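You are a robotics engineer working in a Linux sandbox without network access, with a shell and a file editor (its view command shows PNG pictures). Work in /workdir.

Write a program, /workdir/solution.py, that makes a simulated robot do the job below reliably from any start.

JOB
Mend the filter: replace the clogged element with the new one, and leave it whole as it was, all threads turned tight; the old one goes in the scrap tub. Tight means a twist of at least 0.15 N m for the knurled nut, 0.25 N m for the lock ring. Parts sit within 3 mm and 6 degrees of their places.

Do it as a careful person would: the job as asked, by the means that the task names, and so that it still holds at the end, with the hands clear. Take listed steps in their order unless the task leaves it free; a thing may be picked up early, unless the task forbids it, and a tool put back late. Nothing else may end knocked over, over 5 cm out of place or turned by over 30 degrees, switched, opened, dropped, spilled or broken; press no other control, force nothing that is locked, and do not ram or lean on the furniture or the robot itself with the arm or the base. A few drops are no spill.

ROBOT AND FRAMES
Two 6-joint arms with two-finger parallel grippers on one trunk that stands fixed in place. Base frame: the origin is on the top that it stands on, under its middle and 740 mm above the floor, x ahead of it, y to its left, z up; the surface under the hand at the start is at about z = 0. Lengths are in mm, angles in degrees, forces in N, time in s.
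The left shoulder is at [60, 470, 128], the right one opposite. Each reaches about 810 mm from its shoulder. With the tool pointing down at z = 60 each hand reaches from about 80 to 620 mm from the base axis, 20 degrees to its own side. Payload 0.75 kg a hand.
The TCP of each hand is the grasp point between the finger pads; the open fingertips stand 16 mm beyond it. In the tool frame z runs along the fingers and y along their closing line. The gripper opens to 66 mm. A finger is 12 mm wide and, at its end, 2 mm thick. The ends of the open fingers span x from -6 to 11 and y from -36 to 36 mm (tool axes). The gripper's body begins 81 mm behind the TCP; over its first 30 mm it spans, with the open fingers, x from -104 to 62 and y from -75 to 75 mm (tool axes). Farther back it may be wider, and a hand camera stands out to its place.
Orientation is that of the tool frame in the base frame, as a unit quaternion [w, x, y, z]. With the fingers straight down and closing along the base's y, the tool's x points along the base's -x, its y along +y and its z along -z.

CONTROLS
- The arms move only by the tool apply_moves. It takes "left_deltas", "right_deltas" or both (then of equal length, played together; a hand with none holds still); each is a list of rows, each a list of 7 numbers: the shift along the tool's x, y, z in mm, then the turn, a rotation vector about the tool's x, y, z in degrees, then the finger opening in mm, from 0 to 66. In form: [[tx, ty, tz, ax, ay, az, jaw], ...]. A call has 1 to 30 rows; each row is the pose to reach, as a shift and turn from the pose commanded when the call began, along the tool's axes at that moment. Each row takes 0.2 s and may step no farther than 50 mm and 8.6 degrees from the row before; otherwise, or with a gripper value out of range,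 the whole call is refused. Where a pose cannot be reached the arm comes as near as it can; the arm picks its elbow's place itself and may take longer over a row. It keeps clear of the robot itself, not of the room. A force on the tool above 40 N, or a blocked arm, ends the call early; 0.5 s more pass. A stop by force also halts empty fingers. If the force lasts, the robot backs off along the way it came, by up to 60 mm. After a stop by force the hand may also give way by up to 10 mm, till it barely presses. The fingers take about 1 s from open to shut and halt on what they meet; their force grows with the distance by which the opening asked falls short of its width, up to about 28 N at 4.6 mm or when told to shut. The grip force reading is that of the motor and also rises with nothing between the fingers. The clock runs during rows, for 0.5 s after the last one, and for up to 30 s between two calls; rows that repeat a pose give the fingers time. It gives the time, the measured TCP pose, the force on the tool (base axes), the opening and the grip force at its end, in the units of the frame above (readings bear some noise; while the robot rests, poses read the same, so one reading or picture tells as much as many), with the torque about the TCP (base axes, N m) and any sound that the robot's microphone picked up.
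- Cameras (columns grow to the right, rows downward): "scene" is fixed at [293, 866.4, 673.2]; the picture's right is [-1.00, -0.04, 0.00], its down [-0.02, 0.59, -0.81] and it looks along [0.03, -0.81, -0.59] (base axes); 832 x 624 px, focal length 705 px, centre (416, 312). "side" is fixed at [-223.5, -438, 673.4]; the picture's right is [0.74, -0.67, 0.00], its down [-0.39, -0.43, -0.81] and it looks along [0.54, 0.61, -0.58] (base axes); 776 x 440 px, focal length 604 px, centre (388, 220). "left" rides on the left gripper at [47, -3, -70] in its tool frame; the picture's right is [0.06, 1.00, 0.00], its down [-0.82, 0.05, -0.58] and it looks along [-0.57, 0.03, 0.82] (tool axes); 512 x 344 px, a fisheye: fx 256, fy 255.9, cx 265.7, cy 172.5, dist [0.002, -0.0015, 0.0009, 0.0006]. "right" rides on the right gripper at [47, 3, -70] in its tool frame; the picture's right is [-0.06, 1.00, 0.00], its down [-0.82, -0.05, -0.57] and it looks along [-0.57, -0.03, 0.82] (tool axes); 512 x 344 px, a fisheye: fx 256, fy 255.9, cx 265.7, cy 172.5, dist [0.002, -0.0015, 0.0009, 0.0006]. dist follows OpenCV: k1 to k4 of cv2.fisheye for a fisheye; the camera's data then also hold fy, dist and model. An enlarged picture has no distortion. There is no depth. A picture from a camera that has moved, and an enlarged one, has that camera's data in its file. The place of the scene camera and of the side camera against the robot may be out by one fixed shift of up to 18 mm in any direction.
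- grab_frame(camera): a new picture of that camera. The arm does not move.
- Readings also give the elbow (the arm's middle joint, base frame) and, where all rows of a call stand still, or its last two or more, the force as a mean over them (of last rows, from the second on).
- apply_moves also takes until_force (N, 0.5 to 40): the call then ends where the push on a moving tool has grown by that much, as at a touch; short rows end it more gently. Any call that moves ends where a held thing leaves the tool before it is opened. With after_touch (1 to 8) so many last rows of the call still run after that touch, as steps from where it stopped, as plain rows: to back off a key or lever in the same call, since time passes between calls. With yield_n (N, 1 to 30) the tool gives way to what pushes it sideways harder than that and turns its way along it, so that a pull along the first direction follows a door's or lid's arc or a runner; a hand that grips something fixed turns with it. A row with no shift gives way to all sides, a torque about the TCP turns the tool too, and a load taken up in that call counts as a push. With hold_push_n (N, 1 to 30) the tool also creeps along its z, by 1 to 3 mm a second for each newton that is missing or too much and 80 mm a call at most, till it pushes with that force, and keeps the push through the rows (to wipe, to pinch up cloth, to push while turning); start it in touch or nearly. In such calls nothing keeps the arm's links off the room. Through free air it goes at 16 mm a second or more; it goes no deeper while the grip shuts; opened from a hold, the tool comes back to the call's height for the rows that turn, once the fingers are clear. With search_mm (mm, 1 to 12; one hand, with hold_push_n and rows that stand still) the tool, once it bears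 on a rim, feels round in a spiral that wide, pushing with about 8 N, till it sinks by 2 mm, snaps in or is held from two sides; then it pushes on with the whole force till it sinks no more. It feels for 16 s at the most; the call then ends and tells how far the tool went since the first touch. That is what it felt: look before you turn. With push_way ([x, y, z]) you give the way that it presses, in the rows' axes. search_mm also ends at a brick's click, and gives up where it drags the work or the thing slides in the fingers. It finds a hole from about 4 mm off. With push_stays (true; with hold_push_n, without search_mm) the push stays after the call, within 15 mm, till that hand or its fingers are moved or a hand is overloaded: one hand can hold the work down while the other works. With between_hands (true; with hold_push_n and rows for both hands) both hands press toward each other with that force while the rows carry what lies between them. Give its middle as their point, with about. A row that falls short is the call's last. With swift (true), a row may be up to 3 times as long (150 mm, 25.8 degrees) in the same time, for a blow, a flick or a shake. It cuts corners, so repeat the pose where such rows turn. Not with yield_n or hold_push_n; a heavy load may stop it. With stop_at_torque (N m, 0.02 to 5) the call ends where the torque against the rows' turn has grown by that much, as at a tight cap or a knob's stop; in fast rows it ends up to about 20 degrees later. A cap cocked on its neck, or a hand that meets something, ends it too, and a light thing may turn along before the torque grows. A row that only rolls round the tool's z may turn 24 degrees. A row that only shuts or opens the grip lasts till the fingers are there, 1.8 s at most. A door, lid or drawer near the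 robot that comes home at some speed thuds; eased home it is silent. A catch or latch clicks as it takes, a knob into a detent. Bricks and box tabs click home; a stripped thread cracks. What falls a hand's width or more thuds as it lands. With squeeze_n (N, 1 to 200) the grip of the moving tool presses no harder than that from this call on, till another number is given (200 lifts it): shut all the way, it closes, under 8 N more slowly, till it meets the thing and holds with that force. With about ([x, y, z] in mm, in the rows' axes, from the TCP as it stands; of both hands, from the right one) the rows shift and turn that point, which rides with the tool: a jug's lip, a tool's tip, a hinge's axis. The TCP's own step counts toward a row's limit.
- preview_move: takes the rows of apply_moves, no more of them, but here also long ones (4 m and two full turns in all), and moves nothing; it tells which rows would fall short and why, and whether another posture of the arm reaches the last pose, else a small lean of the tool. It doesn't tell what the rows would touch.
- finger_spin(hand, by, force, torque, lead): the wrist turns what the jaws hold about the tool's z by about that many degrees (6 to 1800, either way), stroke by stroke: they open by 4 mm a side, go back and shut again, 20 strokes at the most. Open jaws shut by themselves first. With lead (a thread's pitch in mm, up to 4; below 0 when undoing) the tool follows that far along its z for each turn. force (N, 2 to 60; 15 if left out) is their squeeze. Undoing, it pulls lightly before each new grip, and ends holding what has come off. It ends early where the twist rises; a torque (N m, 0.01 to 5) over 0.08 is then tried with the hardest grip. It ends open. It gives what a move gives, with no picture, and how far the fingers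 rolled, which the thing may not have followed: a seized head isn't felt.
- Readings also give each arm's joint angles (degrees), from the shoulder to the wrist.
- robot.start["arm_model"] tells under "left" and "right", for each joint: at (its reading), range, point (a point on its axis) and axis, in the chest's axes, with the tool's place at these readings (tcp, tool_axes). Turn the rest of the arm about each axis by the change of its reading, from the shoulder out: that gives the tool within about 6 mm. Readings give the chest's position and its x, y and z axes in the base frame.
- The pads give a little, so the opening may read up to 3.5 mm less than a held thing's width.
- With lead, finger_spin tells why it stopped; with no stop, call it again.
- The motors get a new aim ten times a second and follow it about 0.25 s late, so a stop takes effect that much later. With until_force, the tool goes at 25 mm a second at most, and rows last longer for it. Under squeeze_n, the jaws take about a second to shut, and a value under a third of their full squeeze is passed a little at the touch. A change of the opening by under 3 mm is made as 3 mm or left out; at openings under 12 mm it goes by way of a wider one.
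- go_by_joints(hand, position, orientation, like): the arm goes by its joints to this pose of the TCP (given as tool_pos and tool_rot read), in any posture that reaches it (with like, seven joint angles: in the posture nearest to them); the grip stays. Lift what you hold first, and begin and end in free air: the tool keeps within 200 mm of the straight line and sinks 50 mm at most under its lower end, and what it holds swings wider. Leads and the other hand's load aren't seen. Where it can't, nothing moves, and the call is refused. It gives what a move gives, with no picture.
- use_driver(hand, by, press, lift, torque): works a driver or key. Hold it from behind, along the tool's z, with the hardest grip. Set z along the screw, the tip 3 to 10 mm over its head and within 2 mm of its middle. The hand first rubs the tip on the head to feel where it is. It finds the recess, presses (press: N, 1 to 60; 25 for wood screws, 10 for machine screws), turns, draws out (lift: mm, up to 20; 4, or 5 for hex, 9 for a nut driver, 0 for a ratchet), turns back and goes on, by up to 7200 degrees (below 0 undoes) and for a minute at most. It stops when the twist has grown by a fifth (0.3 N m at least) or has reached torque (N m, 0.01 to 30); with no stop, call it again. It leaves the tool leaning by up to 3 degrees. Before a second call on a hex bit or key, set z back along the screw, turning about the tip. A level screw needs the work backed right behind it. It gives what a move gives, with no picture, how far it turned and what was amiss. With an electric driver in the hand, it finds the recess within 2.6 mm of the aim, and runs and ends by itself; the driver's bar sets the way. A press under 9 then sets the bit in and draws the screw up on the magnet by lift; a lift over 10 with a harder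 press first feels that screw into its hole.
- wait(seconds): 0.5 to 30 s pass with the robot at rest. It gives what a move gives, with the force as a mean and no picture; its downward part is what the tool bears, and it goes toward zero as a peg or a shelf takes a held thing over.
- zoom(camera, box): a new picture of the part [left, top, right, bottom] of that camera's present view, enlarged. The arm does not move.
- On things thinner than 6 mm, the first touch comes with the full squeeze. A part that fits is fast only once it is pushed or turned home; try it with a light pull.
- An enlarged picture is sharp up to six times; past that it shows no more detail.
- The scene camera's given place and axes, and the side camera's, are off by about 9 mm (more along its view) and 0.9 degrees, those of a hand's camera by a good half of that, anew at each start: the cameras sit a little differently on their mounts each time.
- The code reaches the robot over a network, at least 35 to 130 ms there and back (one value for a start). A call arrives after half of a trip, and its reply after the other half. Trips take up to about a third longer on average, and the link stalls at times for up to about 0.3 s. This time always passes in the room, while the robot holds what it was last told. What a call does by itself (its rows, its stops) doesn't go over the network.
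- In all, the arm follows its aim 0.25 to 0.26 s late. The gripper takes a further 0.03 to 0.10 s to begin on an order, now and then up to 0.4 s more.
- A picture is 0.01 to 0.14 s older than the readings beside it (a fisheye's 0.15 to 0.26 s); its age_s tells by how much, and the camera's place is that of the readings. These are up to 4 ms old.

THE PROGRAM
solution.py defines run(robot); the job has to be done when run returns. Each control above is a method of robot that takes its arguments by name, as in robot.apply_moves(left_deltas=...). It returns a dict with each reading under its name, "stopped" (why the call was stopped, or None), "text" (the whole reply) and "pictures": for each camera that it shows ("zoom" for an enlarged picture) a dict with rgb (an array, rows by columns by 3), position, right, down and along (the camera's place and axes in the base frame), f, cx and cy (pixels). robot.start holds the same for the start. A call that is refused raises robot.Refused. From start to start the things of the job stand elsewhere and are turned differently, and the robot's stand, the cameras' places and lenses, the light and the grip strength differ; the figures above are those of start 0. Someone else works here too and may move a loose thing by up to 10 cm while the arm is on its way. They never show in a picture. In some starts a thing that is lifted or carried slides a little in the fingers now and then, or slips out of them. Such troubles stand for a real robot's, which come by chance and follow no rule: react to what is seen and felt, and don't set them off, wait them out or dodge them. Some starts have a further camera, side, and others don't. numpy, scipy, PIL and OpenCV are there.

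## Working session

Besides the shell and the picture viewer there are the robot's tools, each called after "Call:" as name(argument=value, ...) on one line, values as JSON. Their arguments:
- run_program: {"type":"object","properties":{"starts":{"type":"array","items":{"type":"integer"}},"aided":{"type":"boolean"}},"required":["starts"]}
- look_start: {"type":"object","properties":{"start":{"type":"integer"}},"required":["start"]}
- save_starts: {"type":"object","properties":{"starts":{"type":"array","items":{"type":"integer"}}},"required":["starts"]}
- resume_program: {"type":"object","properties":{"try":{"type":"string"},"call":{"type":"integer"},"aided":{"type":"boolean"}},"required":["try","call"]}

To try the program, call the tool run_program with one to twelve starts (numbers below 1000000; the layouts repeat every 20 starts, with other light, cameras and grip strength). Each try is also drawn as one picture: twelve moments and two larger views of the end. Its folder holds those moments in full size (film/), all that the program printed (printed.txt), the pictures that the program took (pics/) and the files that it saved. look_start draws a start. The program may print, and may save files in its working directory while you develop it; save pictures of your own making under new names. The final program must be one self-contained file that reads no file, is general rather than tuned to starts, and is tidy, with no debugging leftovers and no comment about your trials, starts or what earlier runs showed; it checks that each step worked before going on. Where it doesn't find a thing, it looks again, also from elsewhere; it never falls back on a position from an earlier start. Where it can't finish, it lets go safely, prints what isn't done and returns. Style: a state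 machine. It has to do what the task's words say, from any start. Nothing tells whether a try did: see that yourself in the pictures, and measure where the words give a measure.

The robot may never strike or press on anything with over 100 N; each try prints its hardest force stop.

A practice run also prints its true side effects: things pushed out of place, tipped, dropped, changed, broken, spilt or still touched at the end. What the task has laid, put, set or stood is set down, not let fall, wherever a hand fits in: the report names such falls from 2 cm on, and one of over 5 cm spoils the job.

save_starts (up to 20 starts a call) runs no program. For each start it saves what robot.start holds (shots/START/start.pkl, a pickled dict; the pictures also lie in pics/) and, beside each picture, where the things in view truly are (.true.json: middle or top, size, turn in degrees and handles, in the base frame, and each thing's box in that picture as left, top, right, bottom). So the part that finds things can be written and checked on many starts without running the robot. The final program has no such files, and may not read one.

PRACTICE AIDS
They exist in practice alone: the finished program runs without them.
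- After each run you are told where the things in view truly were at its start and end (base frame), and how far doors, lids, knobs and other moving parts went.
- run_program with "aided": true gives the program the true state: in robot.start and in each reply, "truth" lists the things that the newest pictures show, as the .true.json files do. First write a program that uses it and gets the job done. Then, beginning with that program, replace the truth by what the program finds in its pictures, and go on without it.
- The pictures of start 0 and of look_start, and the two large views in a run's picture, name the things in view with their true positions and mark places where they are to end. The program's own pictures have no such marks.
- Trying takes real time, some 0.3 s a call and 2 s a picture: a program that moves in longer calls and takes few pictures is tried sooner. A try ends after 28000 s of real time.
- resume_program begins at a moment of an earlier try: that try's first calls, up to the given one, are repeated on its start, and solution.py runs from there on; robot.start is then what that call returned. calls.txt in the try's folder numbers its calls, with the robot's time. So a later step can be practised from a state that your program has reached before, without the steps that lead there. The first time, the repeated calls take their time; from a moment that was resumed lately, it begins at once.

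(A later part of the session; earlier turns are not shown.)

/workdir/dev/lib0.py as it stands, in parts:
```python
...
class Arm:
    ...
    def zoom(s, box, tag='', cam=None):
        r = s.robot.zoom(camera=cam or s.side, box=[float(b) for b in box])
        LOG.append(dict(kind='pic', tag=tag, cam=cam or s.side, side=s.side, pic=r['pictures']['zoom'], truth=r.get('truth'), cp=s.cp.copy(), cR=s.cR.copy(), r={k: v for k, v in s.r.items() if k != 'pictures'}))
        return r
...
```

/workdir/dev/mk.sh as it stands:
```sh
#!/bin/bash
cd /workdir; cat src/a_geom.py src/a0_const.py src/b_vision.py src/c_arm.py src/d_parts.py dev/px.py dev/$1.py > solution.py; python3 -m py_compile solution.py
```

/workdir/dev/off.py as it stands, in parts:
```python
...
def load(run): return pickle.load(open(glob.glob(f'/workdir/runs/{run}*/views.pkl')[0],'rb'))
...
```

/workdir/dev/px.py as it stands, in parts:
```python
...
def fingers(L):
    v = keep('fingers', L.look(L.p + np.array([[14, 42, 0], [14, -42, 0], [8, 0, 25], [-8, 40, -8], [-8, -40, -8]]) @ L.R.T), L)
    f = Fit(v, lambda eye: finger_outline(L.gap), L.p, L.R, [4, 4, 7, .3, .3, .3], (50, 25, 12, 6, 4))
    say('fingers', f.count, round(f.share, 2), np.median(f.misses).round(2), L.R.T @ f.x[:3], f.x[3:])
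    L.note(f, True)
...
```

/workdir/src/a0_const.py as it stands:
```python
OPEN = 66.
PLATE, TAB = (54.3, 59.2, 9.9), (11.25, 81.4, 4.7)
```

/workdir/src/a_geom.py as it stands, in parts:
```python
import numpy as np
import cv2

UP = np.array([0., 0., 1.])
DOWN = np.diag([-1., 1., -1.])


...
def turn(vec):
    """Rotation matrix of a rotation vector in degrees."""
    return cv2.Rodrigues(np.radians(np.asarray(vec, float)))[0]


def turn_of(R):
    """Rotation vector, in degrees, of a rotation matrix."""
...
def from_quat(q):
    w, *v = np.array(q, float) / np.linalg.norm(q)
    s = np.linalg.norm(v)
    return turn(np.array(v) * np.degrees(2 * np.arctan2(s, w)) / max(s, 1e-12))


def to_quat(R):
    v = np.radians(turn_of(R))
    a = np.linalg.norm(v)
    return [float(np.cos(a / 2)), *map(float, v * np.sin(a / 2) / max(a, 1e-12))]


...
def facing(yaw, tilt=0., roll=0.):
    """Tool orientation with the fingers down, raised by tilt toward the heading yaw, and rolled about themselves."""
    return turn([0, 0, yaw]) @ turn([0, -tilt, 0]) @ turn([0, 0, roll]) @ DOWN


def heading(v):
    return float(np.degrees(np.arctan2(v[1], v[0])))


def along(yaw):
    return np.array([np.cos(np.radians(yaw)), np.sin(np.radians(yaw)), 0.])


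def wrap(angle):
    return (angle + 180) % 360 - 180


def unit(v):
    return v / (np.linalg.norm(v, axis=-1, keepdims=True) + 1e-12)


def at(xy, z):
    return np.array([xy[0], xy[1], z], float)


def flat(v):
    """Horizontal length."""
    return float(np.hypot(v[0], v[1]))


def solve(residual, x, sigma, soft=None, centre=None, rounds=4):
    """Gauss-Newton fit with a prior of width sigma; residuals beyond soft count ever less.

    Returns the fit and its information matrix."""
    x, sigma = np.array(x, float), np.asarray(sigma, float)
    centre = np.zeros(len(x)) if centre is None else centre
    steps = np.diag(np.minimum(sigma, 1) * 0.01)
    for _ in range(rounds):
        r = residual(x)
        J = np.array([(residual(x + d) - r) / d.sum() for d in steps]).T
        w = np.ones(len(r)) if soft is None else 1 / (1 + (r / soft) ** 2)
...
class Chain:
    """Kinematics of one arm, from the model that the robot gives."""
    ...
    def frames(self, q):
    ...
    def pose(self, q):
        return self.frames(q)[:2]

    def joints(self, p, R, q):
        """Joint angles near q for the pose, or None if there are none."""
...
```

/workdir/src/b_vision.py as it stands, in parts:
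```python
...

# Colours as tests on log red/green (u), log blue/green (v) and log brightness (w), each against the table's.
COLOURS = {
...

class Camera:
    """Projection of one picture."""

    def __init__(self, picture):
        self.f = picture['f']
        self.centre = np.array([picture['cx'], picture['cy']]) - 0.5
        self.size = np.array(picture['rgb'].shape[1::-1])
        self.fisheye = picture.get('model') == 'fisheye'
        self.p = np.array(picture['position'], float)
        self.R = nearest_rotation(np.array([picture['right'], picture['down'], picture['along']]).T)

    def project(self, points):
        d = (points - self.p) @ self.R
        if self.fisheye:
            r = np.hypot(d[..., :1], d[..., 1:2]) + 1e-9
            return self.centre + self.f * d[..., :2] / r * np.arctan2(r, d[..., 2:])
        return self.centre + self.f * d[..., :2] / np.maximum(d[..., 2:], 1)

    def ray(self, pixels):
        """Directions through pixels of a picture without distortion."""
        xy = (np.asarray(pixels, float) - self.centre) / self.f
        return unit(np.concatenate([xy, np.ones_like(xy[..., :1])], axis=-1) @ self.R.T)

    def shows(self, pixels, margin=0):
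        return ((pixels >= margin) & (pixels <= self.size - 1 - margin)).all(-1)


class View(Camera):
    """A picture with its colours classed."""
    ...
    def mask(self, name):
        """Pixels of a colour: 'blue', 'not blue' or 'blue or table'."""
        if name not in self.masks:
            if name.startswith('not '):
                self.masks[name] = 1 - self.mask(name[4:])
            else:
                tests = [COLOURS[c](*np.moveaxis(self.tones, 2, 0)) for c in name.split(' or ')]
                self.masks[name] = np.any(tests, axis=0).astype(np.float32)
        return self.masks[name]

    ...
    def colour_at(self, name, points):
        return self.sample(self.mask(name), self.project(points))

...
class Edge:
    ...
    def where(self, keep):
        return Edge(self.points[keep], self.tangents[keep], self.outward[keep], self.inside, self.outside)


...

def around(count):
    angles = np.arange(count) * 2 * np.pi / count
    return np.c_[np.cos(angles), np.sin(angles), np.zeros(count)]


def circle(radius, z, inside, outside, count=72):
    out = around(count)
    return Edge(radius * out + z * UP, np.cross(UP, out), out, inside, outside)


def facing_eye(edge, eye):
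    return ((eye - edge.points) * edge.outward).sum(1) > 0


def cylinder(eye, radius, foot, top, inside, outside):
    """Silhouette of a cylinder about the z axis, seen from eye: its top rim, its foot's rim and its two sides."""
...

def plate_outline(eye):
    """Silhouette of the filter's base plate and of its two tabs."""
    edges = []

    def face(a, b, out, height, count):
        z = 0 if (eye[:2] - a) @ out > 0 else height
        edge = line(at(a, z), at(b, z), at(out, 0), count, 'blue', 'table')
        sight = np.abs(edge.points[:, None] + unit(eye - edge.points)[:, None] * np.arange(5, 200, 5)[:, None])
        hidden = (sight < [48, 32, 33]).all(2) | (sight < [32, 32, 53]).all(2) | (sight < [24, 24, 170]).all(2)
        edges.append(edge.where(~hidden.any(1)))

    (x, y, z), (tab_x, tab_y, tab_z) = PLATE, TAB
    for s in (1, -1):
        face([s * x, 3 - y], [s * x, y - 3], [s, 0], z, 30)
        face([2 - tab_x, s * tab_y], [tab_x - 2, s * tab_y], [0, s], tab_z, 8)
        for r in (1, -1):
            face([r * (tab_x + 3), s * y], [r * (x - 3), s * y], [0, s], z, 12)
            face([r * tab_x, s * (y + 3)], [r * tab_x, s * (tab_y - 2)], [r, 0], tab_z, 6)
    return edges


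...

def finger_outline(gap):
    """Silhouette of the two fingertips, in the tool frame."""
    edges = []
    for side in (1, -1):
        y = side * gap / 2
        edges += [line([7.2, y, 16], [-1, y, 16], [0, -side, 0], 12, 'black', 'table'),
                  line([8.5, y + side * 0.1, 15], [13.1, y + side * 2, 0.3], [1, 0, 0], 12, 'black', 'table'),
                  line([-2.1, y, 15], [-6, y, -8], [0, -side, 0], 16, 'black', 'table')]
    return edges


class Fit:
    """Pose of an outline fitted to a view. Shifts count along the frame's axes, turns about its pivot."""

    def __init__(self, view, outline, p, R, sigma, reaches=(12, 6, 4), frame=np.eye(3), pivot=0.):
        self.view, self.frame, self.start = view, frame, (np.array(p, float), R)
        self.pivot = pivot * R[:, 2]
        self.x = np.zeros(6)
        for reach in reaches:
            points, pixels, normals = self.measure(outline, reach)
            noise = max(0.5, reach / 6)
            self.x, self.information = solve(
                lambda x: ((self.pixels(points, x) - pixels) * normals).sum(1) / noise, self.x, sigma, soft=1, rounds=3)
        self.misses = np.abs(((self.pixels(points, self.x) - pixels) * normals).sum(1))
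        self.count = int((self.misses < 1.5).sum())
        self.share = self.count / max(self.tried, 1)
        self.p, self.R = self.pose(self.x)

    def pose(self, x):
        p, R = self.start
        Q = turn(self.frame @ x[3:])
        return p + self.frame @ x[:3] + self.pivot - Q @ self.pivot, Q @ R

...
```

View /tmp/m.png

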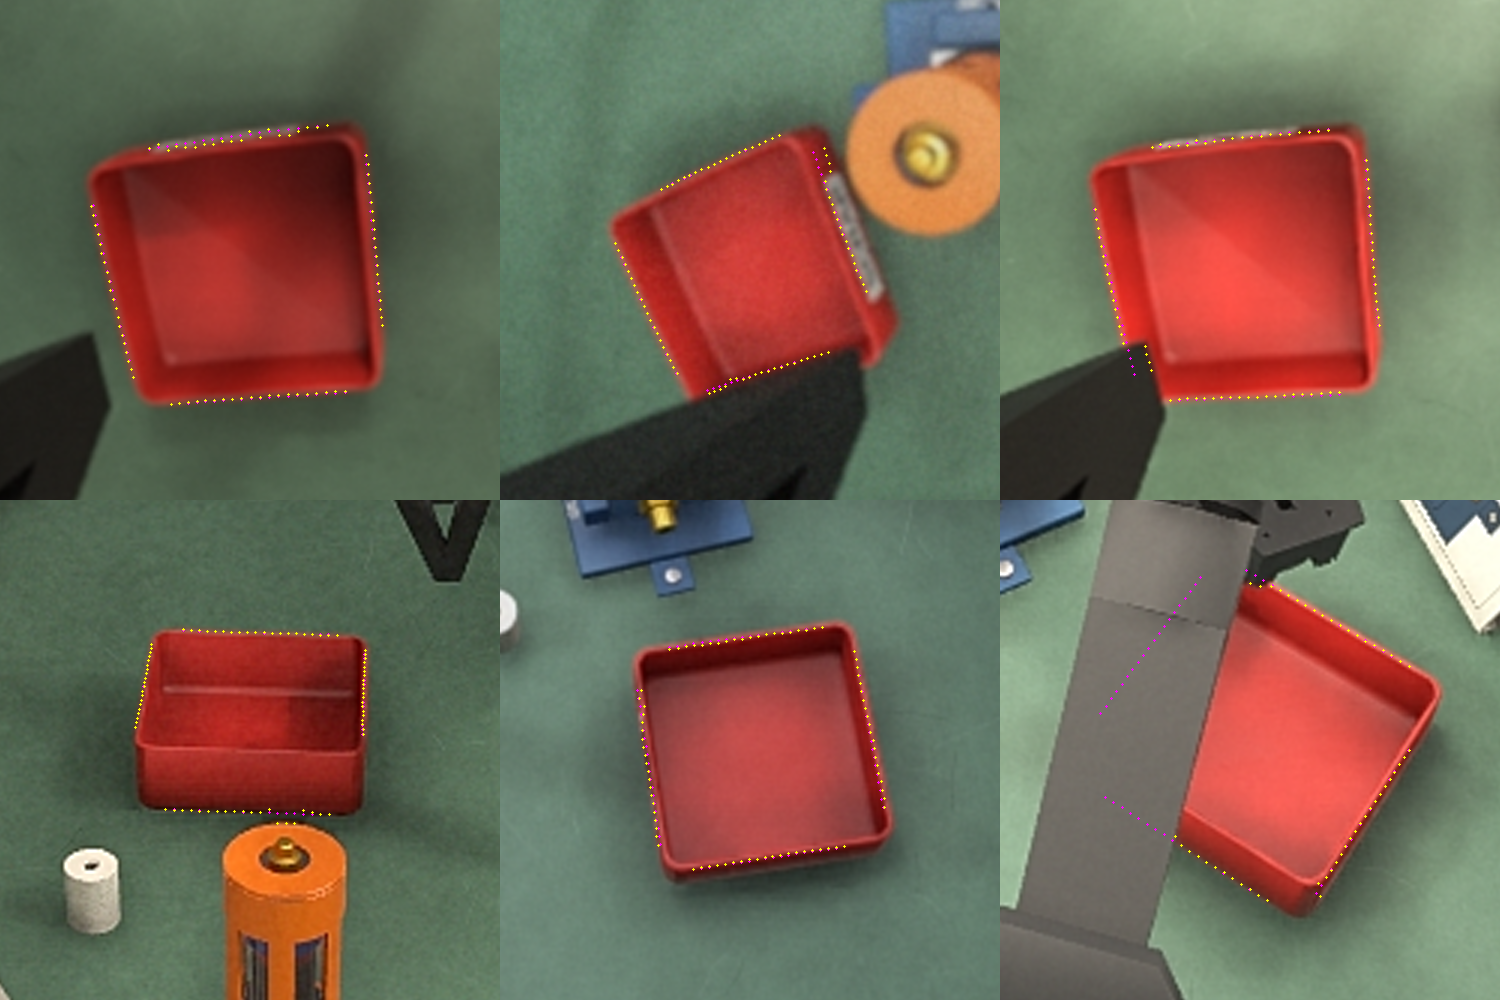

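```bash
cd /workdir && mkdir -p old && cp -r src old/src1 && rm src/a0_const.py src/c_arm.py src/d_parts.py && python3 - <<'E'
s=open('src/a_geom.py').read()
s=s.replace('''import numpy as np
import cv2

UP = np.array([0., 0., 1.])
DOWN = np.diag([-1., 1., -1.])
''','''"""Replaces the clogged element of the air filter.

A state machine (Job) takes the filter apart, swaps the element and builds the filter up again. The hand cameras
first measure the arms' own errors on the filter; after that all poses are true ones, in mm and degrees.
"""
import heapq
from collections import Counter, namedtuple
from itertools import product

import cv2
import numpy as np

UP = np.array([0., 0., 1.])
UPRIGHT = np.eye(3)
DOWN = np.diag([-1., 1., -1.])      # the tool with its fingers straight down
PAD = np.array([3., 0., 10.])       # the point between the pads, in the tool frame, that grips a part's axis
OPEN = 66.

Pose = namedtuple('Pose', 'p R')


class Setback(Exception):
    """A step did not work."""
''')
s=s.replace('''def flat(v):
    """Horizontal length."""
    return float(np.hypot(v[0], v[1]))
''','''def flat(v):
    """Horizontal length."""
    return np.hypot(v[..., 0], v[..., 1])


def around(count):
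    """Horizontal unit vectors, evenly spread."""
    angles = np.arange(count) * 2 * np.pi / count
    return np.c_[np.cos(angles), np.sin(angles), np.zeros(count)]


def table_grid(step):
    x, y = np.mgrid[-90:800:step, -600:800:step]
    return np.dstack([x, y, 0 * x]).astype(float)
''')
s=s.replace('''        return self.frames(q)[:2]''','''        return Pose(*self.frames(q)[:2])''')
open('src/a_geom.py','w').write(s)

s=open('src/b_vision.py').read()
a=s.index('# Colours as tests'); b=s.index('class Camera')
s=s[:a]+'''# Colours as tests on log red/green (u), log blue/green (v) and log brightness (w), each against the table's;
# glare marks the pixels whose red is cut off.
COLOURS = {
    'table': lambda u, v, w, glare: (np.hypot(u, v) < 0.13) & (w > -0.8),
    'black': lambda u, v, w, glare: w < -0.75,
    'dim': lambda u, v, w, glare: w < -0.4,
    'white': lambda u, v, w, glare: (np.hypot(u - 0.24, v - 0.1) < 0.14) & (w > -0.45),
    'blue': lambda u, v, w, glare: (v > 0.25) & (u < 0.15),
    'deep blue': lambda u, v, w, glare: (v > 0.58) & (u < 0.1),
    'orange': lambda u, v, w, glare: (u > 0.62 - 0.3 * glare) & (v < -0.3),
    'brass': lambda u, v, w, glare: (u > 0.1) & (u < 0.62) & (v < -0.3),
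    'red': lambda u, v, w, glare: (u > 0.8 - 0.2 * glare) & (v > -0.3),
    'brown': lambda u, v, w, glare: (u > 0.31) & (u < 0.62) & (np.abs(v) < 0.16) & (w < 0),
}


'''+s[b:]
s=s.replace("*np.moveaxis(self.tones, 2, 0))","*np.moveaxis(self.tones, 2, 0), self.image[..., 0] > 245)")
s=s.replace('''        """Pixels of a colour: 'blue', 'not blue' or 'blue or table'."""''','''        """Pixels of a colour, as 'blue' or 'not blue'."""''')
s=s.replace('''                tests = [COLOURS[c](*np.moveaxis(self.tones, 2, 0), self.image[..., 0] > 245) for c in name.split(' or ')]
                self.masks[name] = np.any(tests, axis=0).astype(np.float32)''','''                self.masks[name] = COLOURS[name](*self.tones.transpose(2, 0, 1), self.image[..., 0] > 245).astype(np.float32)''')
a=s.index('    def ray(self'); b=s.index('    def shows(self')
s=s[:a]+s[b:]
a=s.index('def around(count)'); b=s.index('def circle(')
s=s[:a]+s[b:]
a=s.index('def plate_outline'); b=s.index('def finger_outline')
s=s[:a]+s[b:]
s=s.replace("'black', 'table')","'black', 'not black')")
s=s.replace('''    def __init__(self, view, outline, p, R, sigma, reaches=(12, 6, 4), frame=np.eye(3), pivot=0.):
        self.view, self.frame, self.start = view, frame, (np.array(p, float), R)
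        self.pivot = pivot * R[:, 2]
        self.x = np.zeros(6)
        for reach in reaches:
''','''    def __init__(self, view, outline, start, sigma, doubt, frame=UPRIGHT, pivot=0.):
        """Sigma bounds the three shifts and the three turns; edges are sought within doubt mm at first."""
        self.view, self.frame, self.start = view, frame, start
        self.pivot = pivot * start.R[:, 2]
        self.x = np.zeros(6)
        widest = max(doubt * view.f / np.linalg.norm(start.p + self.pivot - view.p), 5)
        for reach in np.geomspace(widest, 4, int(np.log2(widest)) + 1).round():
''')
s=s.replace("        self.p, self.R = self.pose(self.x)\n","        self.p, self.R = self.pose(self.x)\n")
s=s.replace("        return p + self.frame @ x[:3] + self.pivot - Q @ self.pivot, Q @ R","        return Pose(p + self.frame @ x[:3] + self.pivot - Q @ self.pivot, Q @ R)")
open('src/b_vision.py','w').write(s)
E
cat > src/c_things.py <<'E'


# ---------------------------------------------------------------- things

class Thing:
    """Something to be found in pictures. Its frame has its origin in the middle of its foot, and z up.

    Its marks are groups of points that show a certain colour from most sides."""

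    rests = [Pose(np.zeros(3), UPRIGHT)]        # the ways it can rest on the table
    doubt, sigma = 6, [6, 6, .01, .01, .01, .01]

    def corners(self, pose, margin=0.):
        rim = (self.radius + margin) * around(8)
        return pose.p + np.vstack([rim, rim + self.height * UP]) @ pose.R.T

    def columns(self, pose):
        """The room it takes, as upright cylinders: x, y, radius and top."""
        return [[*pose.p[:2], self.radius, self.height]]

    def missing(self, view, pose):
        """Whether the view shows bare table where it should be."""
        return view.colour_at('table', pose.p + self.marks[0][0] @ pose.R.T).mean() > 0.6

    def guesses(self, view, spots):
        """The likeliest poses in a view, with the foot on one of the spots."""
        ranked = []
        for rest in self.rests:
            marks = [(rest.p + points @ rest.R.T, colour) for points, colour in self.marks]
            near = spots[view.colour_at(marks[0][1], spots + marks[0][0][0]) > 0.5]
            scores = np.prod([view.colour_at(colour, near[:, None] + points).mean(1) for points, colour in marks], axis=0)
            for _ in range(3):
                if len(near) and scores.max() > 0.1:
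                    beside = flat(near - near[scores.argmax()]) < self.radius
                    peak = near[beside & (scores > 0.95 * scores.max())].mean(0)
                    ranked.append((scores.max(), Pose(peak + rest.p, rest.R)))
                    scores[beside] = 0
        return [pose for _, pose in sorted(ranked, key=lambda entry: -entry[0])[:4]]

    def fit(self, view, pose):
        return Fit(view, self.outline, pose, self.sigma, self.doubt, pivot=self.height / 2)


class Filter(Thing):
    """The whole filter, known by its blue base plate and by the lid of its guard."""

    name, radius, height = 'filter', 84, 176
    rests = [Pose(np.zeros(3), turn([0, 0, yaw])) for yaw in range(-90, 90, 10)]
    doubt, sigma = 20, [20, 20, 20, 4, 4, 6]
    marks = [(18 * around(12) + 167 * UP, 'orange'),
             (np.array([[s * x, r * y, z] for x, y, z in ((46, 50, 10), (25, 52, 10), (8, 64, 5), (8, 77, 5))
                        for s, r in product((1, -1), repeat=2)]), 'blue'),
             (np.array([[s * x, r * y, 0] for x, y in ((30, 74), (68, 0), (68, 40)) for s, r in product((1, -1), repeat=2)]), 'table')]

    def corners(self, pose, margin=0.):
        points = [[s * x, r * y, z] for x, y, z in ((55, 60, 0), (11, 83, 0), (22, 22, 170)) for s, r in product((1, -1), repeat=2)]
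        return pose.p + (points + margin * np.sign(points) * [1, 1, 0]) @ pose.R.T

    def plate(self, eye):
        """Silhouette of the base plate and of its two tabs."""
        edges = []

        def face(a, b, out, height, count):
            z = 0 if (eye[:2] - a) @ out > 0 else height
            edge = line(at(a, z), at(b, z), at(out, 0), count, 'blue', 'table')
            sight = np.abs(edge.points[:, None] + unit(eye - edge.points)[:, None] * np.arange(5, 200, 5)[:, None])
            hidden = (sight < [48, 32, 33]).all(2) | (sight < [32, 32, 53]).all(2) | (sight < [24, 24, 170]).all(2)
            edges.append(edge.where(~hidden.any(1)))

        (x, y, z), (tab_x, tab_y, tab_z) = (54.3, 59.2, 9.9), (11.25, 81.4, 4.7)
        for s in (1, -1):
            face([s * x, 3 - y], [s * x, y - 3], [s, 0], z, 30)
            face([2 - tab_x, s * tab_y], [tab_x - 2, s * tab_y], [0, s], tab_z, 8)
            for r in (1, -1):
                face([r * (tab_x + 3), s * y], [r * (x - 3), s * y], [0, s], z, 12)
                face([r * tab_x, s * (y + 3)], [r * tab_x, s * (tab_y - 2)], [r, 0], tab_z, 6)
        return edges

    def outline(self, eye):
        rim, hole = circle(25.9, 167.35, 'orange', 'not orange', 90), circle(10.85, 167.35, 'not orange', 'orange', 40)
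        return self.plate(eye) + [rim.where(~facing_eye(rim, eye)), hole.where(facing_eye(hole, eye))]


class Tub(Thing):
    name, radius, height, floor = 'scrap tub', 88, 45, 4
    rests = [Pose(np.zeros(3), turn([0, 0, yaw])) for yaw in range(0, 90, 15)]
    doubt, sigma = 12, [10, 10, .01, .01, .01, 10]
    square = around(16) / np.abs(around(16)).max(1, keepdims=True)
    marks = [(np.vstack([55 * square + 45 * UP, 55 * square]), 'red'), (np.vstack([75 * square + 45 * UP, 75 * square]), 'table')]

    def outline(self, eye):
        faces = [(65 * out, 50 * np.cross(UP, out), out, 0.5 if eye @ out > 65 else 45) for out in around(4)]
        return [line(at(middle - half, z), at(middle + half, z), out, 20, 'red', 'table') for middle, half, out, z in faces]

    def columns(self, pose):
        wall = 61 * around(48) / np.abs(around(48)).max(1, keepdims=True)
        return [[x, y, 5, self.height] for x, y, _ in pose.p + wall @ pose.R.T]


class Part(Thing):
    """A round part of the filter."""

    def __init__(self, name, colour, radius, height, seat, hold, tilts, squeeze):
        self.name, self.colour, self.radius, self.height = name, colour, radius, height
        self.seat = seat        # height of its foot in the whole filter
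        self.hold = hold        # height above its foot at which the pads take it
        self.tilts, self.squeeze = tilts, squeeze
        self.width = 2 * radius
        inner, outer = 0.65 * radius * around(8), (radius + 5) * around(12)
        self.marks = [(np.vstack([inner + height * UP, inner]), colour), (np.vstack([outer + height * UP, outer]), 'table')]

    def outline(self, eye, outside='table'):
        return cylinder(eye, self.radius, 0.4, self.height - 0.4, self.colour, outside)

    def free_outline(self, eye):
        """The outline against any background, with the part off the table."""
        return self.outline(eye, 'not ' + self.colour)


class Guard(Part):
    def outline(self, eye, outside='table'):
        hole = circle(10.85, self.height, 'not orange', 'orange', 40)
        return cylinder(eye, self.radius, 0, self.height, 'orange', outside)[:2] + [hole.where(facing_eye(hole, eye))]


class Bowl(Part):
    """The bowl is clear: what shows is its brass drain, and the lock ring round its foot."""

    HANG = 9.       # how far the ring hangs below the foot of the lifted bowl

    def __init__(self, *args):
        super().__init__(*args)
        self.width = 44
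        self.marks = [(np.vstack([[0, 0, 106], 3.5 * around(6) + 104 * UP]), 'brass'), (26.5 * around(16) + 19 * UP, 'dim'),
                      (36 * around(12), 'table')]

    def outline(self, eye, outside='table', hang=0.):
        drain = cylinder(eye, 7, 100, 105.5, 'brass', 'not brass') + cylinder(eye, 3.7, 105.5, 111.7, 'brass', 'not brass')[:1]
        return drain + cylinder(eye, 29.3, -hang, 18.5 - hang, 'dim', outside)[1:]

    def free_outline(self, eye):
        return self.outline(eye, 'table', self.HANG)


FILTER, TUB = Filter(), Tub()
GUARD = Guard('bowl guard', 'orange', 25.9, 92.2, 75.15, 73, (12, 25), 28)
BOWL = Bowl('bowl', 'brass', 29.5, 112, 64, 78, (12, 25), 20)
NUT = Part('knurled nut', 'brass', 12.2, 13, 139, 8.5, (0, 15, 30), 20)
BAFFLE = Part('baffle disc', 'deep blue', 17.5, 12, 127, 7.5, (0, 15, 30), 20)
SEAL = Part('end seal', 'red', 13.5, 9, 118, 7.5, (0, 15, 30), 18)
OLD = Part('clogged element', 'brown', 14.05, 36, 82, 20, (0, 15, 30, 45), 20)
NEW = Part('new element', 'white', 14.05, 36, 82, 20, (0, 15, 30, 45), 20)


class Bench:
    """What stands where."""

    CELL = 15.

    def __init__(self):
        self.cells, self.spots = table_grid(self.CELL), table_grid(4.).reshape(-1, 3)
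        self.bare = np.zeros(self.cells.shape[:2], bool)
        self.clutter = np.zeros((0, 4))
        self.filter = None
        self.stack = [OLD, SEAL, BAFFLE, NUT, BOWL, GUARD]      # the parts on the filter, from below
        self.places = {}                                        # the poses of the things on the table

    def record(self, view):
        """Notes where the view shows bare table. The rest counts as clutter, the higher the wider it is."""
        near = flat(self.cells - view.p) < 2 * view.p[2]
        self.bare |= near & (view.colour_at('table', self.cells[:, :, None] + 4 * around(4)).min(2) > 0.5)
        for thing, pose in [(FILTER, self.filter), *self.places.items()]:
            self.bare |= flat(self.cells - pose.p) < thing.radius + 12
        depth = cv2.distanceTransform((~self.bare).astype(np.uint8), cv2.DIST_L2, 3) * self.CELL
        rim = (depth > 0) & (depth < 130)
        self.clutter = np.c_[self.cells[rim][:, :2], np.full(rim.sum(), 8.), np.minimum(10 + 2.5 * depth[rim], 270)]

    def known_columns(self, but=None):
        x, y, _ = self.filter.p
        columns = [[x, y, 82, 12], [x, y, 60, 55], [x, y, 30, 177] if BOWL in self.stack else [x, y, 18, 152], [x, y, 30, 75]]
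        return np.array(columns + [c for thing, pose in self.places.items() if thing is not but for c in thing.columns(pose)])

    def columns(self, but=None):
        return np.vstack([self.known_columns(but), self.clutter])

    def hides(self, eye, point, thing):
        """Whether another known thing stands at a point or before it."""
        sight, columns = point + (eye - point) * np.linspace(0, 1, 80)[:, None], self.known_columns(thing)
        return bool(((flat(sight[:, None, :2] - columns[:, :2]) < columns[:, 2]) & (sight[:, 2:] < columns[:, 3])).any())

    def locate(self, view, thing, spots=None):
        """The best fit of a thing in a view, or None if the view does not show it."""
        spots = self.spots if spots is None else spots
        fits = [thing.fit(view, pose) for pose in thing.guesses(view, spots[flat(spots - view.p) < 3 * view.p[2]])]
        fits = [fit for fit in fits if fit.count > 25 and fit.share > 0.45
                and (thing is FILTER or not self.hides(view.p, fit.p + thing.height * fit.R[:, 2], thing))]
        return max(fits, key=lambda fit: fit.count, default=None)


def clearance(balls, columns):
    """The least distance between balls (x, y, z, radius) and upright columns (x, y, radius, top)."""
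    near = columns[((columns[:, :2] > balls[:, :2].min(0) - 110) & (columns[:, :2] < balls[:, :2].max(0) + 110)).all(1)]
    beside, above = flat(balls[:, None, :2] - near[:, :2]) - near[:, 2], balls[:, 2:3] - near[:, 3]
    distance = np.where((beside > 0) & (above > 0), np.hypot(beside, above), np.maximum(beside, above))
    return float((distance - balls[:, 3:]).min(initial=100))
E
cat > src/d_arm.py <<'E'


# ---------------------------------------------------------------- arms

Load = namedtuple('Load', 'part foot tilt')     # a held part, its foot in the tool frame, the tool's tilt that keeps it upright


class Arm:
    """One arm with its camera. Poses are true ones: the readings, corrected by what the camera has measured."""

    SAG = np.array([0, .15, .14, .8, .1, 0])               # degrees a joint gives per N m
    STICK = np.array([.35, .17, .3, .2, .36, .35])         # degrees a joint lags by its friction
    STICK_UNDER_LOAD = np.array([0, .074, .07, 0, 0, 0])   # and more per N m
    BODY = np.array([[x, y, -81, 0] for x in np.linspace(-104, 62, 8) for y in np.linspace(-75, 75, 7)]
                    + [[x, y, -111, 0] for x in (-104, -20, 62) for y in (-75, 0, 75)] + [[52, 0, -72, 20], [0, 0, -145, 55]])

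    def __init__(self, robot, side, bench):
        self.robot, self.side, self.bench = robot, side, bench
        self.chain = Chain(robot.start['arm_model'][side], robot.start['chest position'])
        self.offset, self.bias = np.zeros(6), np.zeros(6)
        self.take(robot.start)
        self.lens = Camera(robot.start['pictures'][side])
        self.given_mount = self.mount = Pose(self.R.T @ (self.lens.p - self.p), self.R.T @ self.lens.R)
        self.jaw, self.load = OPEN, None
        self.accept()

    # -- readings

    def take(self, reply):
        def reading(name):
            return reply[f'{self.side}_{name}']

        rough = np.array(reading('joint angles'))[self.chain.live]
        fine = self.chain.joints(np.array(reading('tool_pos')), from_quat(reading('tool_rot')), rough)
        self.q = rough if fine is None else fine
        self.gap, self.moment = reading('finger_gap'), np.array(reading('moment'))
        return reply

    def pose(self, q):
        return self.chain.pose(q + self.offset)

    @property
    def p(self):
        return self.pose(self.q).p

    @property
    def R(self):
        return self.pose(self.q).R

    @property
    def goal(self):
        return self.pose(self.aim)

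    @property
    def foot(self):
        """Where the foot of the held part is."""
        return self.p + self.R @ self.load.foot

    def bearing(self, p):
        """The heading from the shoulder to a point."""
        return heading(p - self.chain.shoulder)

    def command(self, q):
        """The pose to ask for, so that the joints come to read q."""
        return self.chain.pose(q - self.SAG * self.chain.weight(q) + self.bias)

    def accept(self):
        """Takes the present posture as the aim, after a call that has ended somewhere of its own."""
        self.aim, self.asked, self.exact = self.q, self.command(self.q), False

    def resync(self):
        """In free air, makes the robot's commanded pose known again."""
        if not self.exact:
            like = np.zeros(7)
            like[self.chain.live] = self.aim
            self.asked = p, R = self.command(self.aim)
            self.take(self.robot.go_by_joints(hand=self.side, position=p.tolist(), orientation=to_quat(R), like=like.tolist()))
            self.exact = True

    # -- planning

    def posture(self, p, R, near=None, margin=4):
        """Joint readings for a true pose, or None if it is out of reach or the wrist is nearly straight there."""
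        if near is None:
            reach = self.bearing(p) - self.bearing(self.chain.tcp)
            near = np.array([self.chain.home[0] + wrap(reach) * self.chain.axes[0][2], 15, 55, 0, 90, 0])
            near[5] = turn_of(R @ self.chain.pose(near).R.T) @ self.chain.frames(near)[3][5]
        q = self.chain.joints(p, R, near + self.offset)
        if q is None:
            return None
        q = wrap(q - self.offset)
        low, high = self.chain.range.T
        return q if ((q > low + margin) & (q < high - margin)).all() and min(q[2], q[4]) > 3 * margin + 6 else None

    def along_poses(self, q, poses):
        """The postures that lead on from q through the poses, or None."""
        postures = []
        for p, R in poses:
            q = self.posture(p, R, q, margin=1)
            if q is None:
                return None
            postures.append(q)
        return postures

    def line(self, q, end, step=25.):
        """The postures along a straight line from q to end, about step mm apart, or None."""
        p0, p1 = self.pose(q).p, self.pose(end).p
        count = int(max(np.linalg.norm(p1 - p0) / step, np.abs(end - q).max() / 6)) + 1
        shares = np.arange(1, count + 1) / count
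        if step > 10 and count > 2:
            shares = np.arange(1, count + 3) / (count + 2)
            shares -= 0.1 * np.sin(2 * np.pi * shares)
        postures = self.along_poses(q, [(p0 + (p1 - p0) * s, self.pose(q + (end - q) * s).R) for s in shares])
        return postures if postures and np.abs(postures[-1] - end).max() < 1 else None

    def balls(self, q, gap, load=None):
        """The fingers, the hand, the forearm and the load as balls: x, y, z and radius."""
        p, R, origins, _ = self.chain.frames(q + self.offset)
        tool = [[3 + s * (6 + 0.1 * back), r * (gap / 2 + 3 + 0.4 * back), 16 - back, 0]
                for back in (0, 12, 25, 40, 58, 78) for s, r in product((1, -1), repeat=2)]
        if load:
            corners = load.part.corners(Pose(load.foot, facing(0, load.tilt).T))
            tool += np.c_[corners, np.zeros(len(corners))].tolist()
        balls = np.vstack([tool, self.BODY])
        balls[:, :3] = p + balls[:, :3] @ R.T
        return np.vstack([balls, [[*(origins[4] + (origins[2] - origins[4]) * s), 42] for s in (0, 0.15, 0.3, 0.45)]])

    def route(self, end):
        """Postures that lead to the posture end in a few straight lines, clear of all things."""
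        columns, start = self.bench.columns(), self.aim
        gap = self.gap if self.load else max(self.gap, self.jaw)

        def room(q):
            balls = self.balls(q, gap, self.load)
            return min(clearance(balls, columns), (balls[:, 2] - balls[:, 3]).min())

        ends = [(self.pose(q), room(q)) for q in (start, end)]
        nodes = [start, end]
        for (p, R), _ in ends:
            inward = -90 * along(self.bearing(p))
            stops = [at(p + shift, z) for z in (110, 200, 280) if z > p[2] + 10 for shift in (0, inward)]
            nodes += [q for q in (self.posture(stop, R) for stop in stops) if q is not None]
        points = [self.pose(q).p for q in nodes]

        def is_clear(q):
            needed = min(20, *(own + 0.2 * np.linalg.norm(self.pose(q).p - pose.p) for pose, own in ends))
            return room(q) > needed - 4

        queue, reached = [(0., 0., 0, 0)], {}
        while queue and 1 not in reached:
            _, length, node, parent = heapq.heappop(queue)
            if node in reached:
                continue
            stretch = self.line(nodes[parent], nodes[node]) if node else []
            if stretch is not None and all(map(is_clear, stretch)):
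                reached[node] = reached.get(parent, []) + stretch
                for other, point in enumerate(points):
                    total = length + np.linalg.norm(point - points[node]) + 40
                    heapq.heappush(queue, (total + np.linalg.norm(points[1] - point), total, other, node))
        return reached.get(1)

    # -- motion

    def friction(self):
        return self.STICK + self.STICK_UNDER_LOAD * np.abs(self.chain.weight(self.aim))

    def apply(self, rows, **options):
        return self.take(self.robot.apply_moves(**{f'{self.side}_deltas': rows}, **options))['stopped']

    def play(self, postures, **options):
        """Runs through the postures, one row each or more."""
        poses = [self.asked]
        for q in postures:
            (p0, R0), (p, R) = poses[-1], self.command(q)
            spin = turn_of(R0.T @ R)
            count = int(max(np.linalg.norm(p - p0) / 48, np.linalg.norm(spin) / 8.4)) + 1
            poses += [Pose(p0 + (p - p0) * k / count, R0 @ turn(spin * k / count)) for k in range(1, count + 1)]
        for first in range(1, len(poses), 30):
            (p0, R0), part = self.asked, poses[first:first + 30]
            rows = [[*map(float, R0.T @ (p - p0)), *map(float, turn_of(R0.T @ R)), float(self.jaw)] for p, R in part]
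            stopped = self.apply(rows, **options)
            self.asked = part[-1]
            (p, R), (p1, R1) = self.asked, self.command(self.q)
            if stopped or np.linalg.norm(p - p1) > 40 or np.linalg.norm(turn_of(R.T @ R1)) > 9:
                self.accept()
                raise Setback(stopped or f'the {self.side} arm fell short')

    def follow(self, postures, **options):
        """Moves through the postures; each joint is led by as much as its friction holds it back."""
        if postures is None:
            raise Setback(f'the {self.side} arm finds no way')
        led, lead, friction = [], np.zeros(6), self.friction()
        for before, q in zip([self.aim] + postures, postures):
            lead = np.clip(lead + (q - before) / 0.1, -1, 1)
            led.append(q + lead * friction)
        self.aim = postures[-1]
        self.play(led + [led[-1], self.aim], **options)

    def move(self, p, R=None, step=25., **options):
        """Moves in a straight line, by about step mm a row."""
        end = self.posture(p, self.goal.R, self.aim, margin=1) if R is None else self.posture(p, R)
        self.follow(None if end is None else self.line(self.aim, end, step), **options)

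    def travel(self, p, R):
        """Moves to a pose by a way that is clear of all things."""
        end = self.posture(p, R)
        self.follow(None if end is None else self.route(end))

    def carry(self, foot, step=25.):
        """Moves the foot of the held part in a straight line to a point."""
        self.move(foot - self.goal.R @ self.load.foot, step=step)

    def roll(self, angle, step=23., **options):
        """Rolls the wrist; with the fingers down, an angle above 0 turns anticlockwise as seen from above."""
        count = int(abs(angle) / step) + 1
        rows = [[0., 0., 0., 0., 0., float(-angle * min(k / count, 1)), float(self.jaw)] for k in range(1, count + 2)]
        stopped = self.apply(rows, **options)
        if stopped:
            self.accept()
            raise Setback(stopped)
        self.asked = Pose(self.asked.p, self.asked.R @ turn([0, 0, -angle]))
        self.aim = self.aim - np.eye(6)[5] * angle * np.sign(self.chain.axes[5] @ self.chain.tool[:, 2])

    def settle(self, across=0.6, height=1.0, point=np.zeros(3)):
        """In free air, nudges the joints through their friction till a point of the tool is at its goal."""
        for _ in range(10):
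            (p, R, origins, axes), (goal_p, goal_R) = self.chain.frames(self.q + self.offset), self.goal
            miss, error = goal_p + goal_R @ point - p - R @ point, self.aim - self.q
            if flat(miss) < across and abs(miss[2]) < height and np.abs(error[3:]).max() < 0.6:
                break
            J = np.radians(np.cross(axes, p + R @ point - origins)).T
            error[3:] *= np.abs(error[3:]) > 0.4
            error[:3] = np.linalg.solve(J[:, :3].T @ J[:, :3] + np.eye(3), J[:, :3].T @ (miss - J[:, 3:] @ error[3:]))
            error = np.clip(error * (np.abs(error) > 0.04), -1.5, 1.5)
            self.bias = np.clip(self.bias + 0.25 * error, -1, 1)
            self.play([self.aim + np.sign(error) * 1.2 * self.friction() + error, self.aim])

    def set_jaw(self, gap, **options):
        """Opens or shuts the fingers and waits till they rest."""
        self.jaw = min(gap, OPEN)
        for _ in range(4):
            before = self.gap
            self.play([self.aim] * 3, **options)
            if abs(self.gap - before) < 0.3 or abs(self.gap - self.jaw) < 0.5:
                break

    # -- camera

    def camera_pose(self, q):
        p, R = self.pose(q)
        return Pose(p + R @ self.mount.p, R @ self.mount.R)

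    def look(self, points=None):
        """An enlarged picture of the points, or the whole view."""
        self.take(self.robot.wait(seconds=0.5))
        self.lens.p, self.lens.R = self.camera_pose(self.q)
        if points is None:
            view = View(self.robot.grab_frame(camera=self.side)['pictures'][self.side])
        else:
            pixels = self.lens.project(points)
            low = np.clip(pixels.min(0) - 10, 0, self.lens.size - 60)
            high = np.clip(pixels.max(0) + 10, low + 60, self.lens.size)
            view = View(self.robot.zoom(camera=self.side, box=[*map(float, low), *map(float, high)])['pictures']['zoom'])
        view.p, view.R = self.camera_pose(self.q)
        return view


class Calibration:
    """Finds the errors of an arm's joint readings and of its camera's mount from sightings of the filter and of the fingers."""

    def __init__(self, arm, landmark, doubt):
        self.arm, self.landmark = arm, landmark
        self.spread = np.array([3, 1.5, 1.5, 4, 2, 4, 3, 3, 6, .7, .7, .7, doubt, doubt, doubt / 6])
        self.errors, self.sightings = np.zeros(15), []

    def filter_pose(self, errors=None):
        x = self.errors if errors is None else errors
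        return Pose(at(self.landmark.p[:2] + x[12:14], 0), turn([0, 0, heading(self.landmark.R[:, 0]) + x[14]]))

    def mount(self, errors):
        return Pose(self.arm.given_mount.p + errors[6:9], turn(errors[9:12]) @ self.arm.given_mount.R)

    def residual(self, errors):
        rows, mount = [], self.mount(errors)
        for q, seen, height, weight, of_fingers in self.sightings:
            p, R = self.arm.chain.pose(q + errors[:6])
            origin, axes = (p, R) if of_fingers else self.filter_pose(errors)
            rows.append(weight @ np.r_[p + R @ (mount.p + mount.R @ seen.p) - origin - height * axes[:, 2],
                                       turn_of(R @ mount.R @ seen.R @ axes.T)])
        return np.concatenate(rows)

    def note(self, fit, of_fingers=False):
        """Adds a sighting from the present posture and corrects the arm."""
        arm, view = self.arm, fit.view
        slack = [.15] * 3 + [1] * 3 if of_fingers else [.5] * 3 + [.12] * 3
        weight = np.linalg.inv(np.linalg.cholesky(2 * np.linalg.inv(fit.information) + np.diag(slack) ** 2))
        height = np.linalg.norm(fit.pivot)
        seen = Pose(view.R.T @ (fit.p + height * fit.R[:, 2] - view.p), view.R.T @ fit.R)
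        self.sightings.append((arm.q, seen, height, weight, of_fingers))
        self.errors = solve(self.residual, self.errors, self.spread, soft=3 if len(self.sightings) > 3 else None)[0]
        arm.offset, arm.mount = self.errors[:6], self.mount(self.errors)

    def sight_fingers(self):
        arm = self.arm
        view = arm.look(arm.p + np.array([[14, 44, 0], [14, -44, 0], [8, 0, 27], [-8, 42, -8], [-8, -42, -8]]) @ arm.R.T)
        fit = Fit(view, lambda eye: finger_outline(arm.gap), Pose(arm.p, arm.R), [4, 4, 7, .3, .3, .3], 9)
        if fit.count < 35:
            raise Setback(f'the {arm.side} camera does not show its fingers')
        self.note(fit, of_fingers=True)

    def sight_filter(self, pose, sure=False, outline=FILTER.outline):
        """Sights the filter near a pose, and tells whether it was there."""
        view = self.arm.look(FILTER.corners(pose, 8 if sure else 18))
        fit = Fit(view, outline, pose, [3, 3, 3, .6, .6, .6] if sure else FILTER.sigma, 6 if sure else 14, pivot=150)
        if fit.count > 40 and fit.share > 0.4:
            self.note(fit)
            return True
        return False
E
cat > /tmp/t1.py <<'E'
exec(open('dev/off.py').read())
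import json,time
for s in range(20):
    st=pickle.load(open(f'shots/{s}/start.pkl','rb')); T={}
    for f in glob.glob(f'shots/{s}/pics/*.true.json'):
        for t in json.load(open(f))['things']:
            if 'centre' in t: T[t['name']]=np.array(t['centre'])
    B=Bench(); B.filter=Pose(at(T['lock ring'],0),UPRIGHT); out=[]; t0=time.time()
    for k,pic in st['pictures'].items():
        v=View(pic); f=B.locate(v,FILTER)
        out.append(f'{k[:2]} '+('-' if f is None else f"{(f.p-T['lock ring'])[:2].round()} {heading(f.R[:,0]):.0f} n{f.count} {f.share:.2f}"))
    print(s,' | '.join(out),round(time.time()-t0,1))
E
python3 /tmp/t1.py
```

```text
0 sc [-2. -5.] -0 n162 0.89 | ri [-14.   2.] 1 n95 0.60 | le [ 12. -11.] -2 n165 0.87 | si [-11. -12.] -0 n133 0.76 0.6
1 sc [ 26. -14.] 0 n163 0.88 | ri - | le [  8. -10.] 1 n128 0.79 | si - 0.5
2 sc [-17. -12.] -0 n170 0.94 | ri - | le [-1. 22.] 4 n143 0.78 | si - 0.5
3 sc [18.  3.] -1 n167 0.87 | ri - | le [-45. -13.] -93 n85 0.73 | si [ 1. 21.] -0 n167 0.91 0.5
4 sc [ 1. -7.] -0 n143 0.82 | ri - | le - | si [-12. -25.] 0 n144 0.80 0.6
5 sc [-4. -4.] -0 n116 0.65 | ri - | le [ 7. 23.] 3 n160 0.90 | si [17. -1.] 1 n124 0.81 0.5
6 sc [-1. 32.] 0 n101 0.89 | ri [ 1. 20.] 0 n102 0.63 | le [ 11. -21.] 0 n136 0.71 | si [ 0. -5.] -1 n88 0.50 0.5
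7 sc [ 47. -26.] 0 n147 0.80 | ri - | le [ 5. 14.] 4 n128 0.78 | si [  0. -11.] -0 n154 0.85 0.5
8 sc [  4. -20.] -0 n135 0.78 | ri - | le - | si [ -3. -15.] -0 n121 0.78 0.5
9 sc [  6. -10.] -1 n139 0.74 | ri - | le [30. 16.] -2 n158 0.78 | si [  0. -25.] 0 n153 0.85 0.6
10 sc [-5.  1.] -0 n172 0.95 | ri - | le [ -8. -22.] -3 n141 0.71 | si [-6.  8.] 0 n113 0.52 0.5
11 sc [-8.  3.] -1 n171 0.94 | ri - | le - | si [9. 4.] 0 n91 0.59 0.6
12 sc [-7. 11.] -1 n147 0.89 | ri - | le [-13.  -4.] -2 n110 0.87 | si [-11. -10.] 0 n145 0.82 0.5
13 sc [-11.  -3.] -1 n100 0.54 | ri - | le [2. 7.] -3 n147 0.82 | si - 0.4
14 sc [ 9. -9.] -0 n162 0.90 | ri [28.  9.] -3 n120 0.67 | le [-4.  0.] 1 n173 0.92 | si [29. 11.] -0 n133 0.75 0.6
15 sc [-39.   0.] -0 n152 0.83 | ri - | le [-30.  -2.] -3 n145 0.76 | si - 0.4
16 sc [ -3. -14.] 0 n145 0.81 | ri - | le [-4.  7.] -1 n189 0.94 | si [-4. -6.] 1 n128 0.82 0.5
17 sc [ 7. -7.] -0 n161 0.89 | ri [-26.  16.] -1 n134 0.83 | le [ 6. 21.] 3 n139 0.73 | si - 0.6
18 sc [11. 14.] -0 n149 0.86 | ri [ 26. -17.] -2 n134 0.75 | le [16. 25.] -2 n145 0.83 | si [  8. -12.] -0 n137 0.77 0.6
19 sc [ -5. -15.] -0 n129 0.71 | ri [-17.  -7.] 3 n136 0.78 | le [-3.  9.] 3 n152 0.90 | si [ 4. 22.] -0 n128 0.70 0.6
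```

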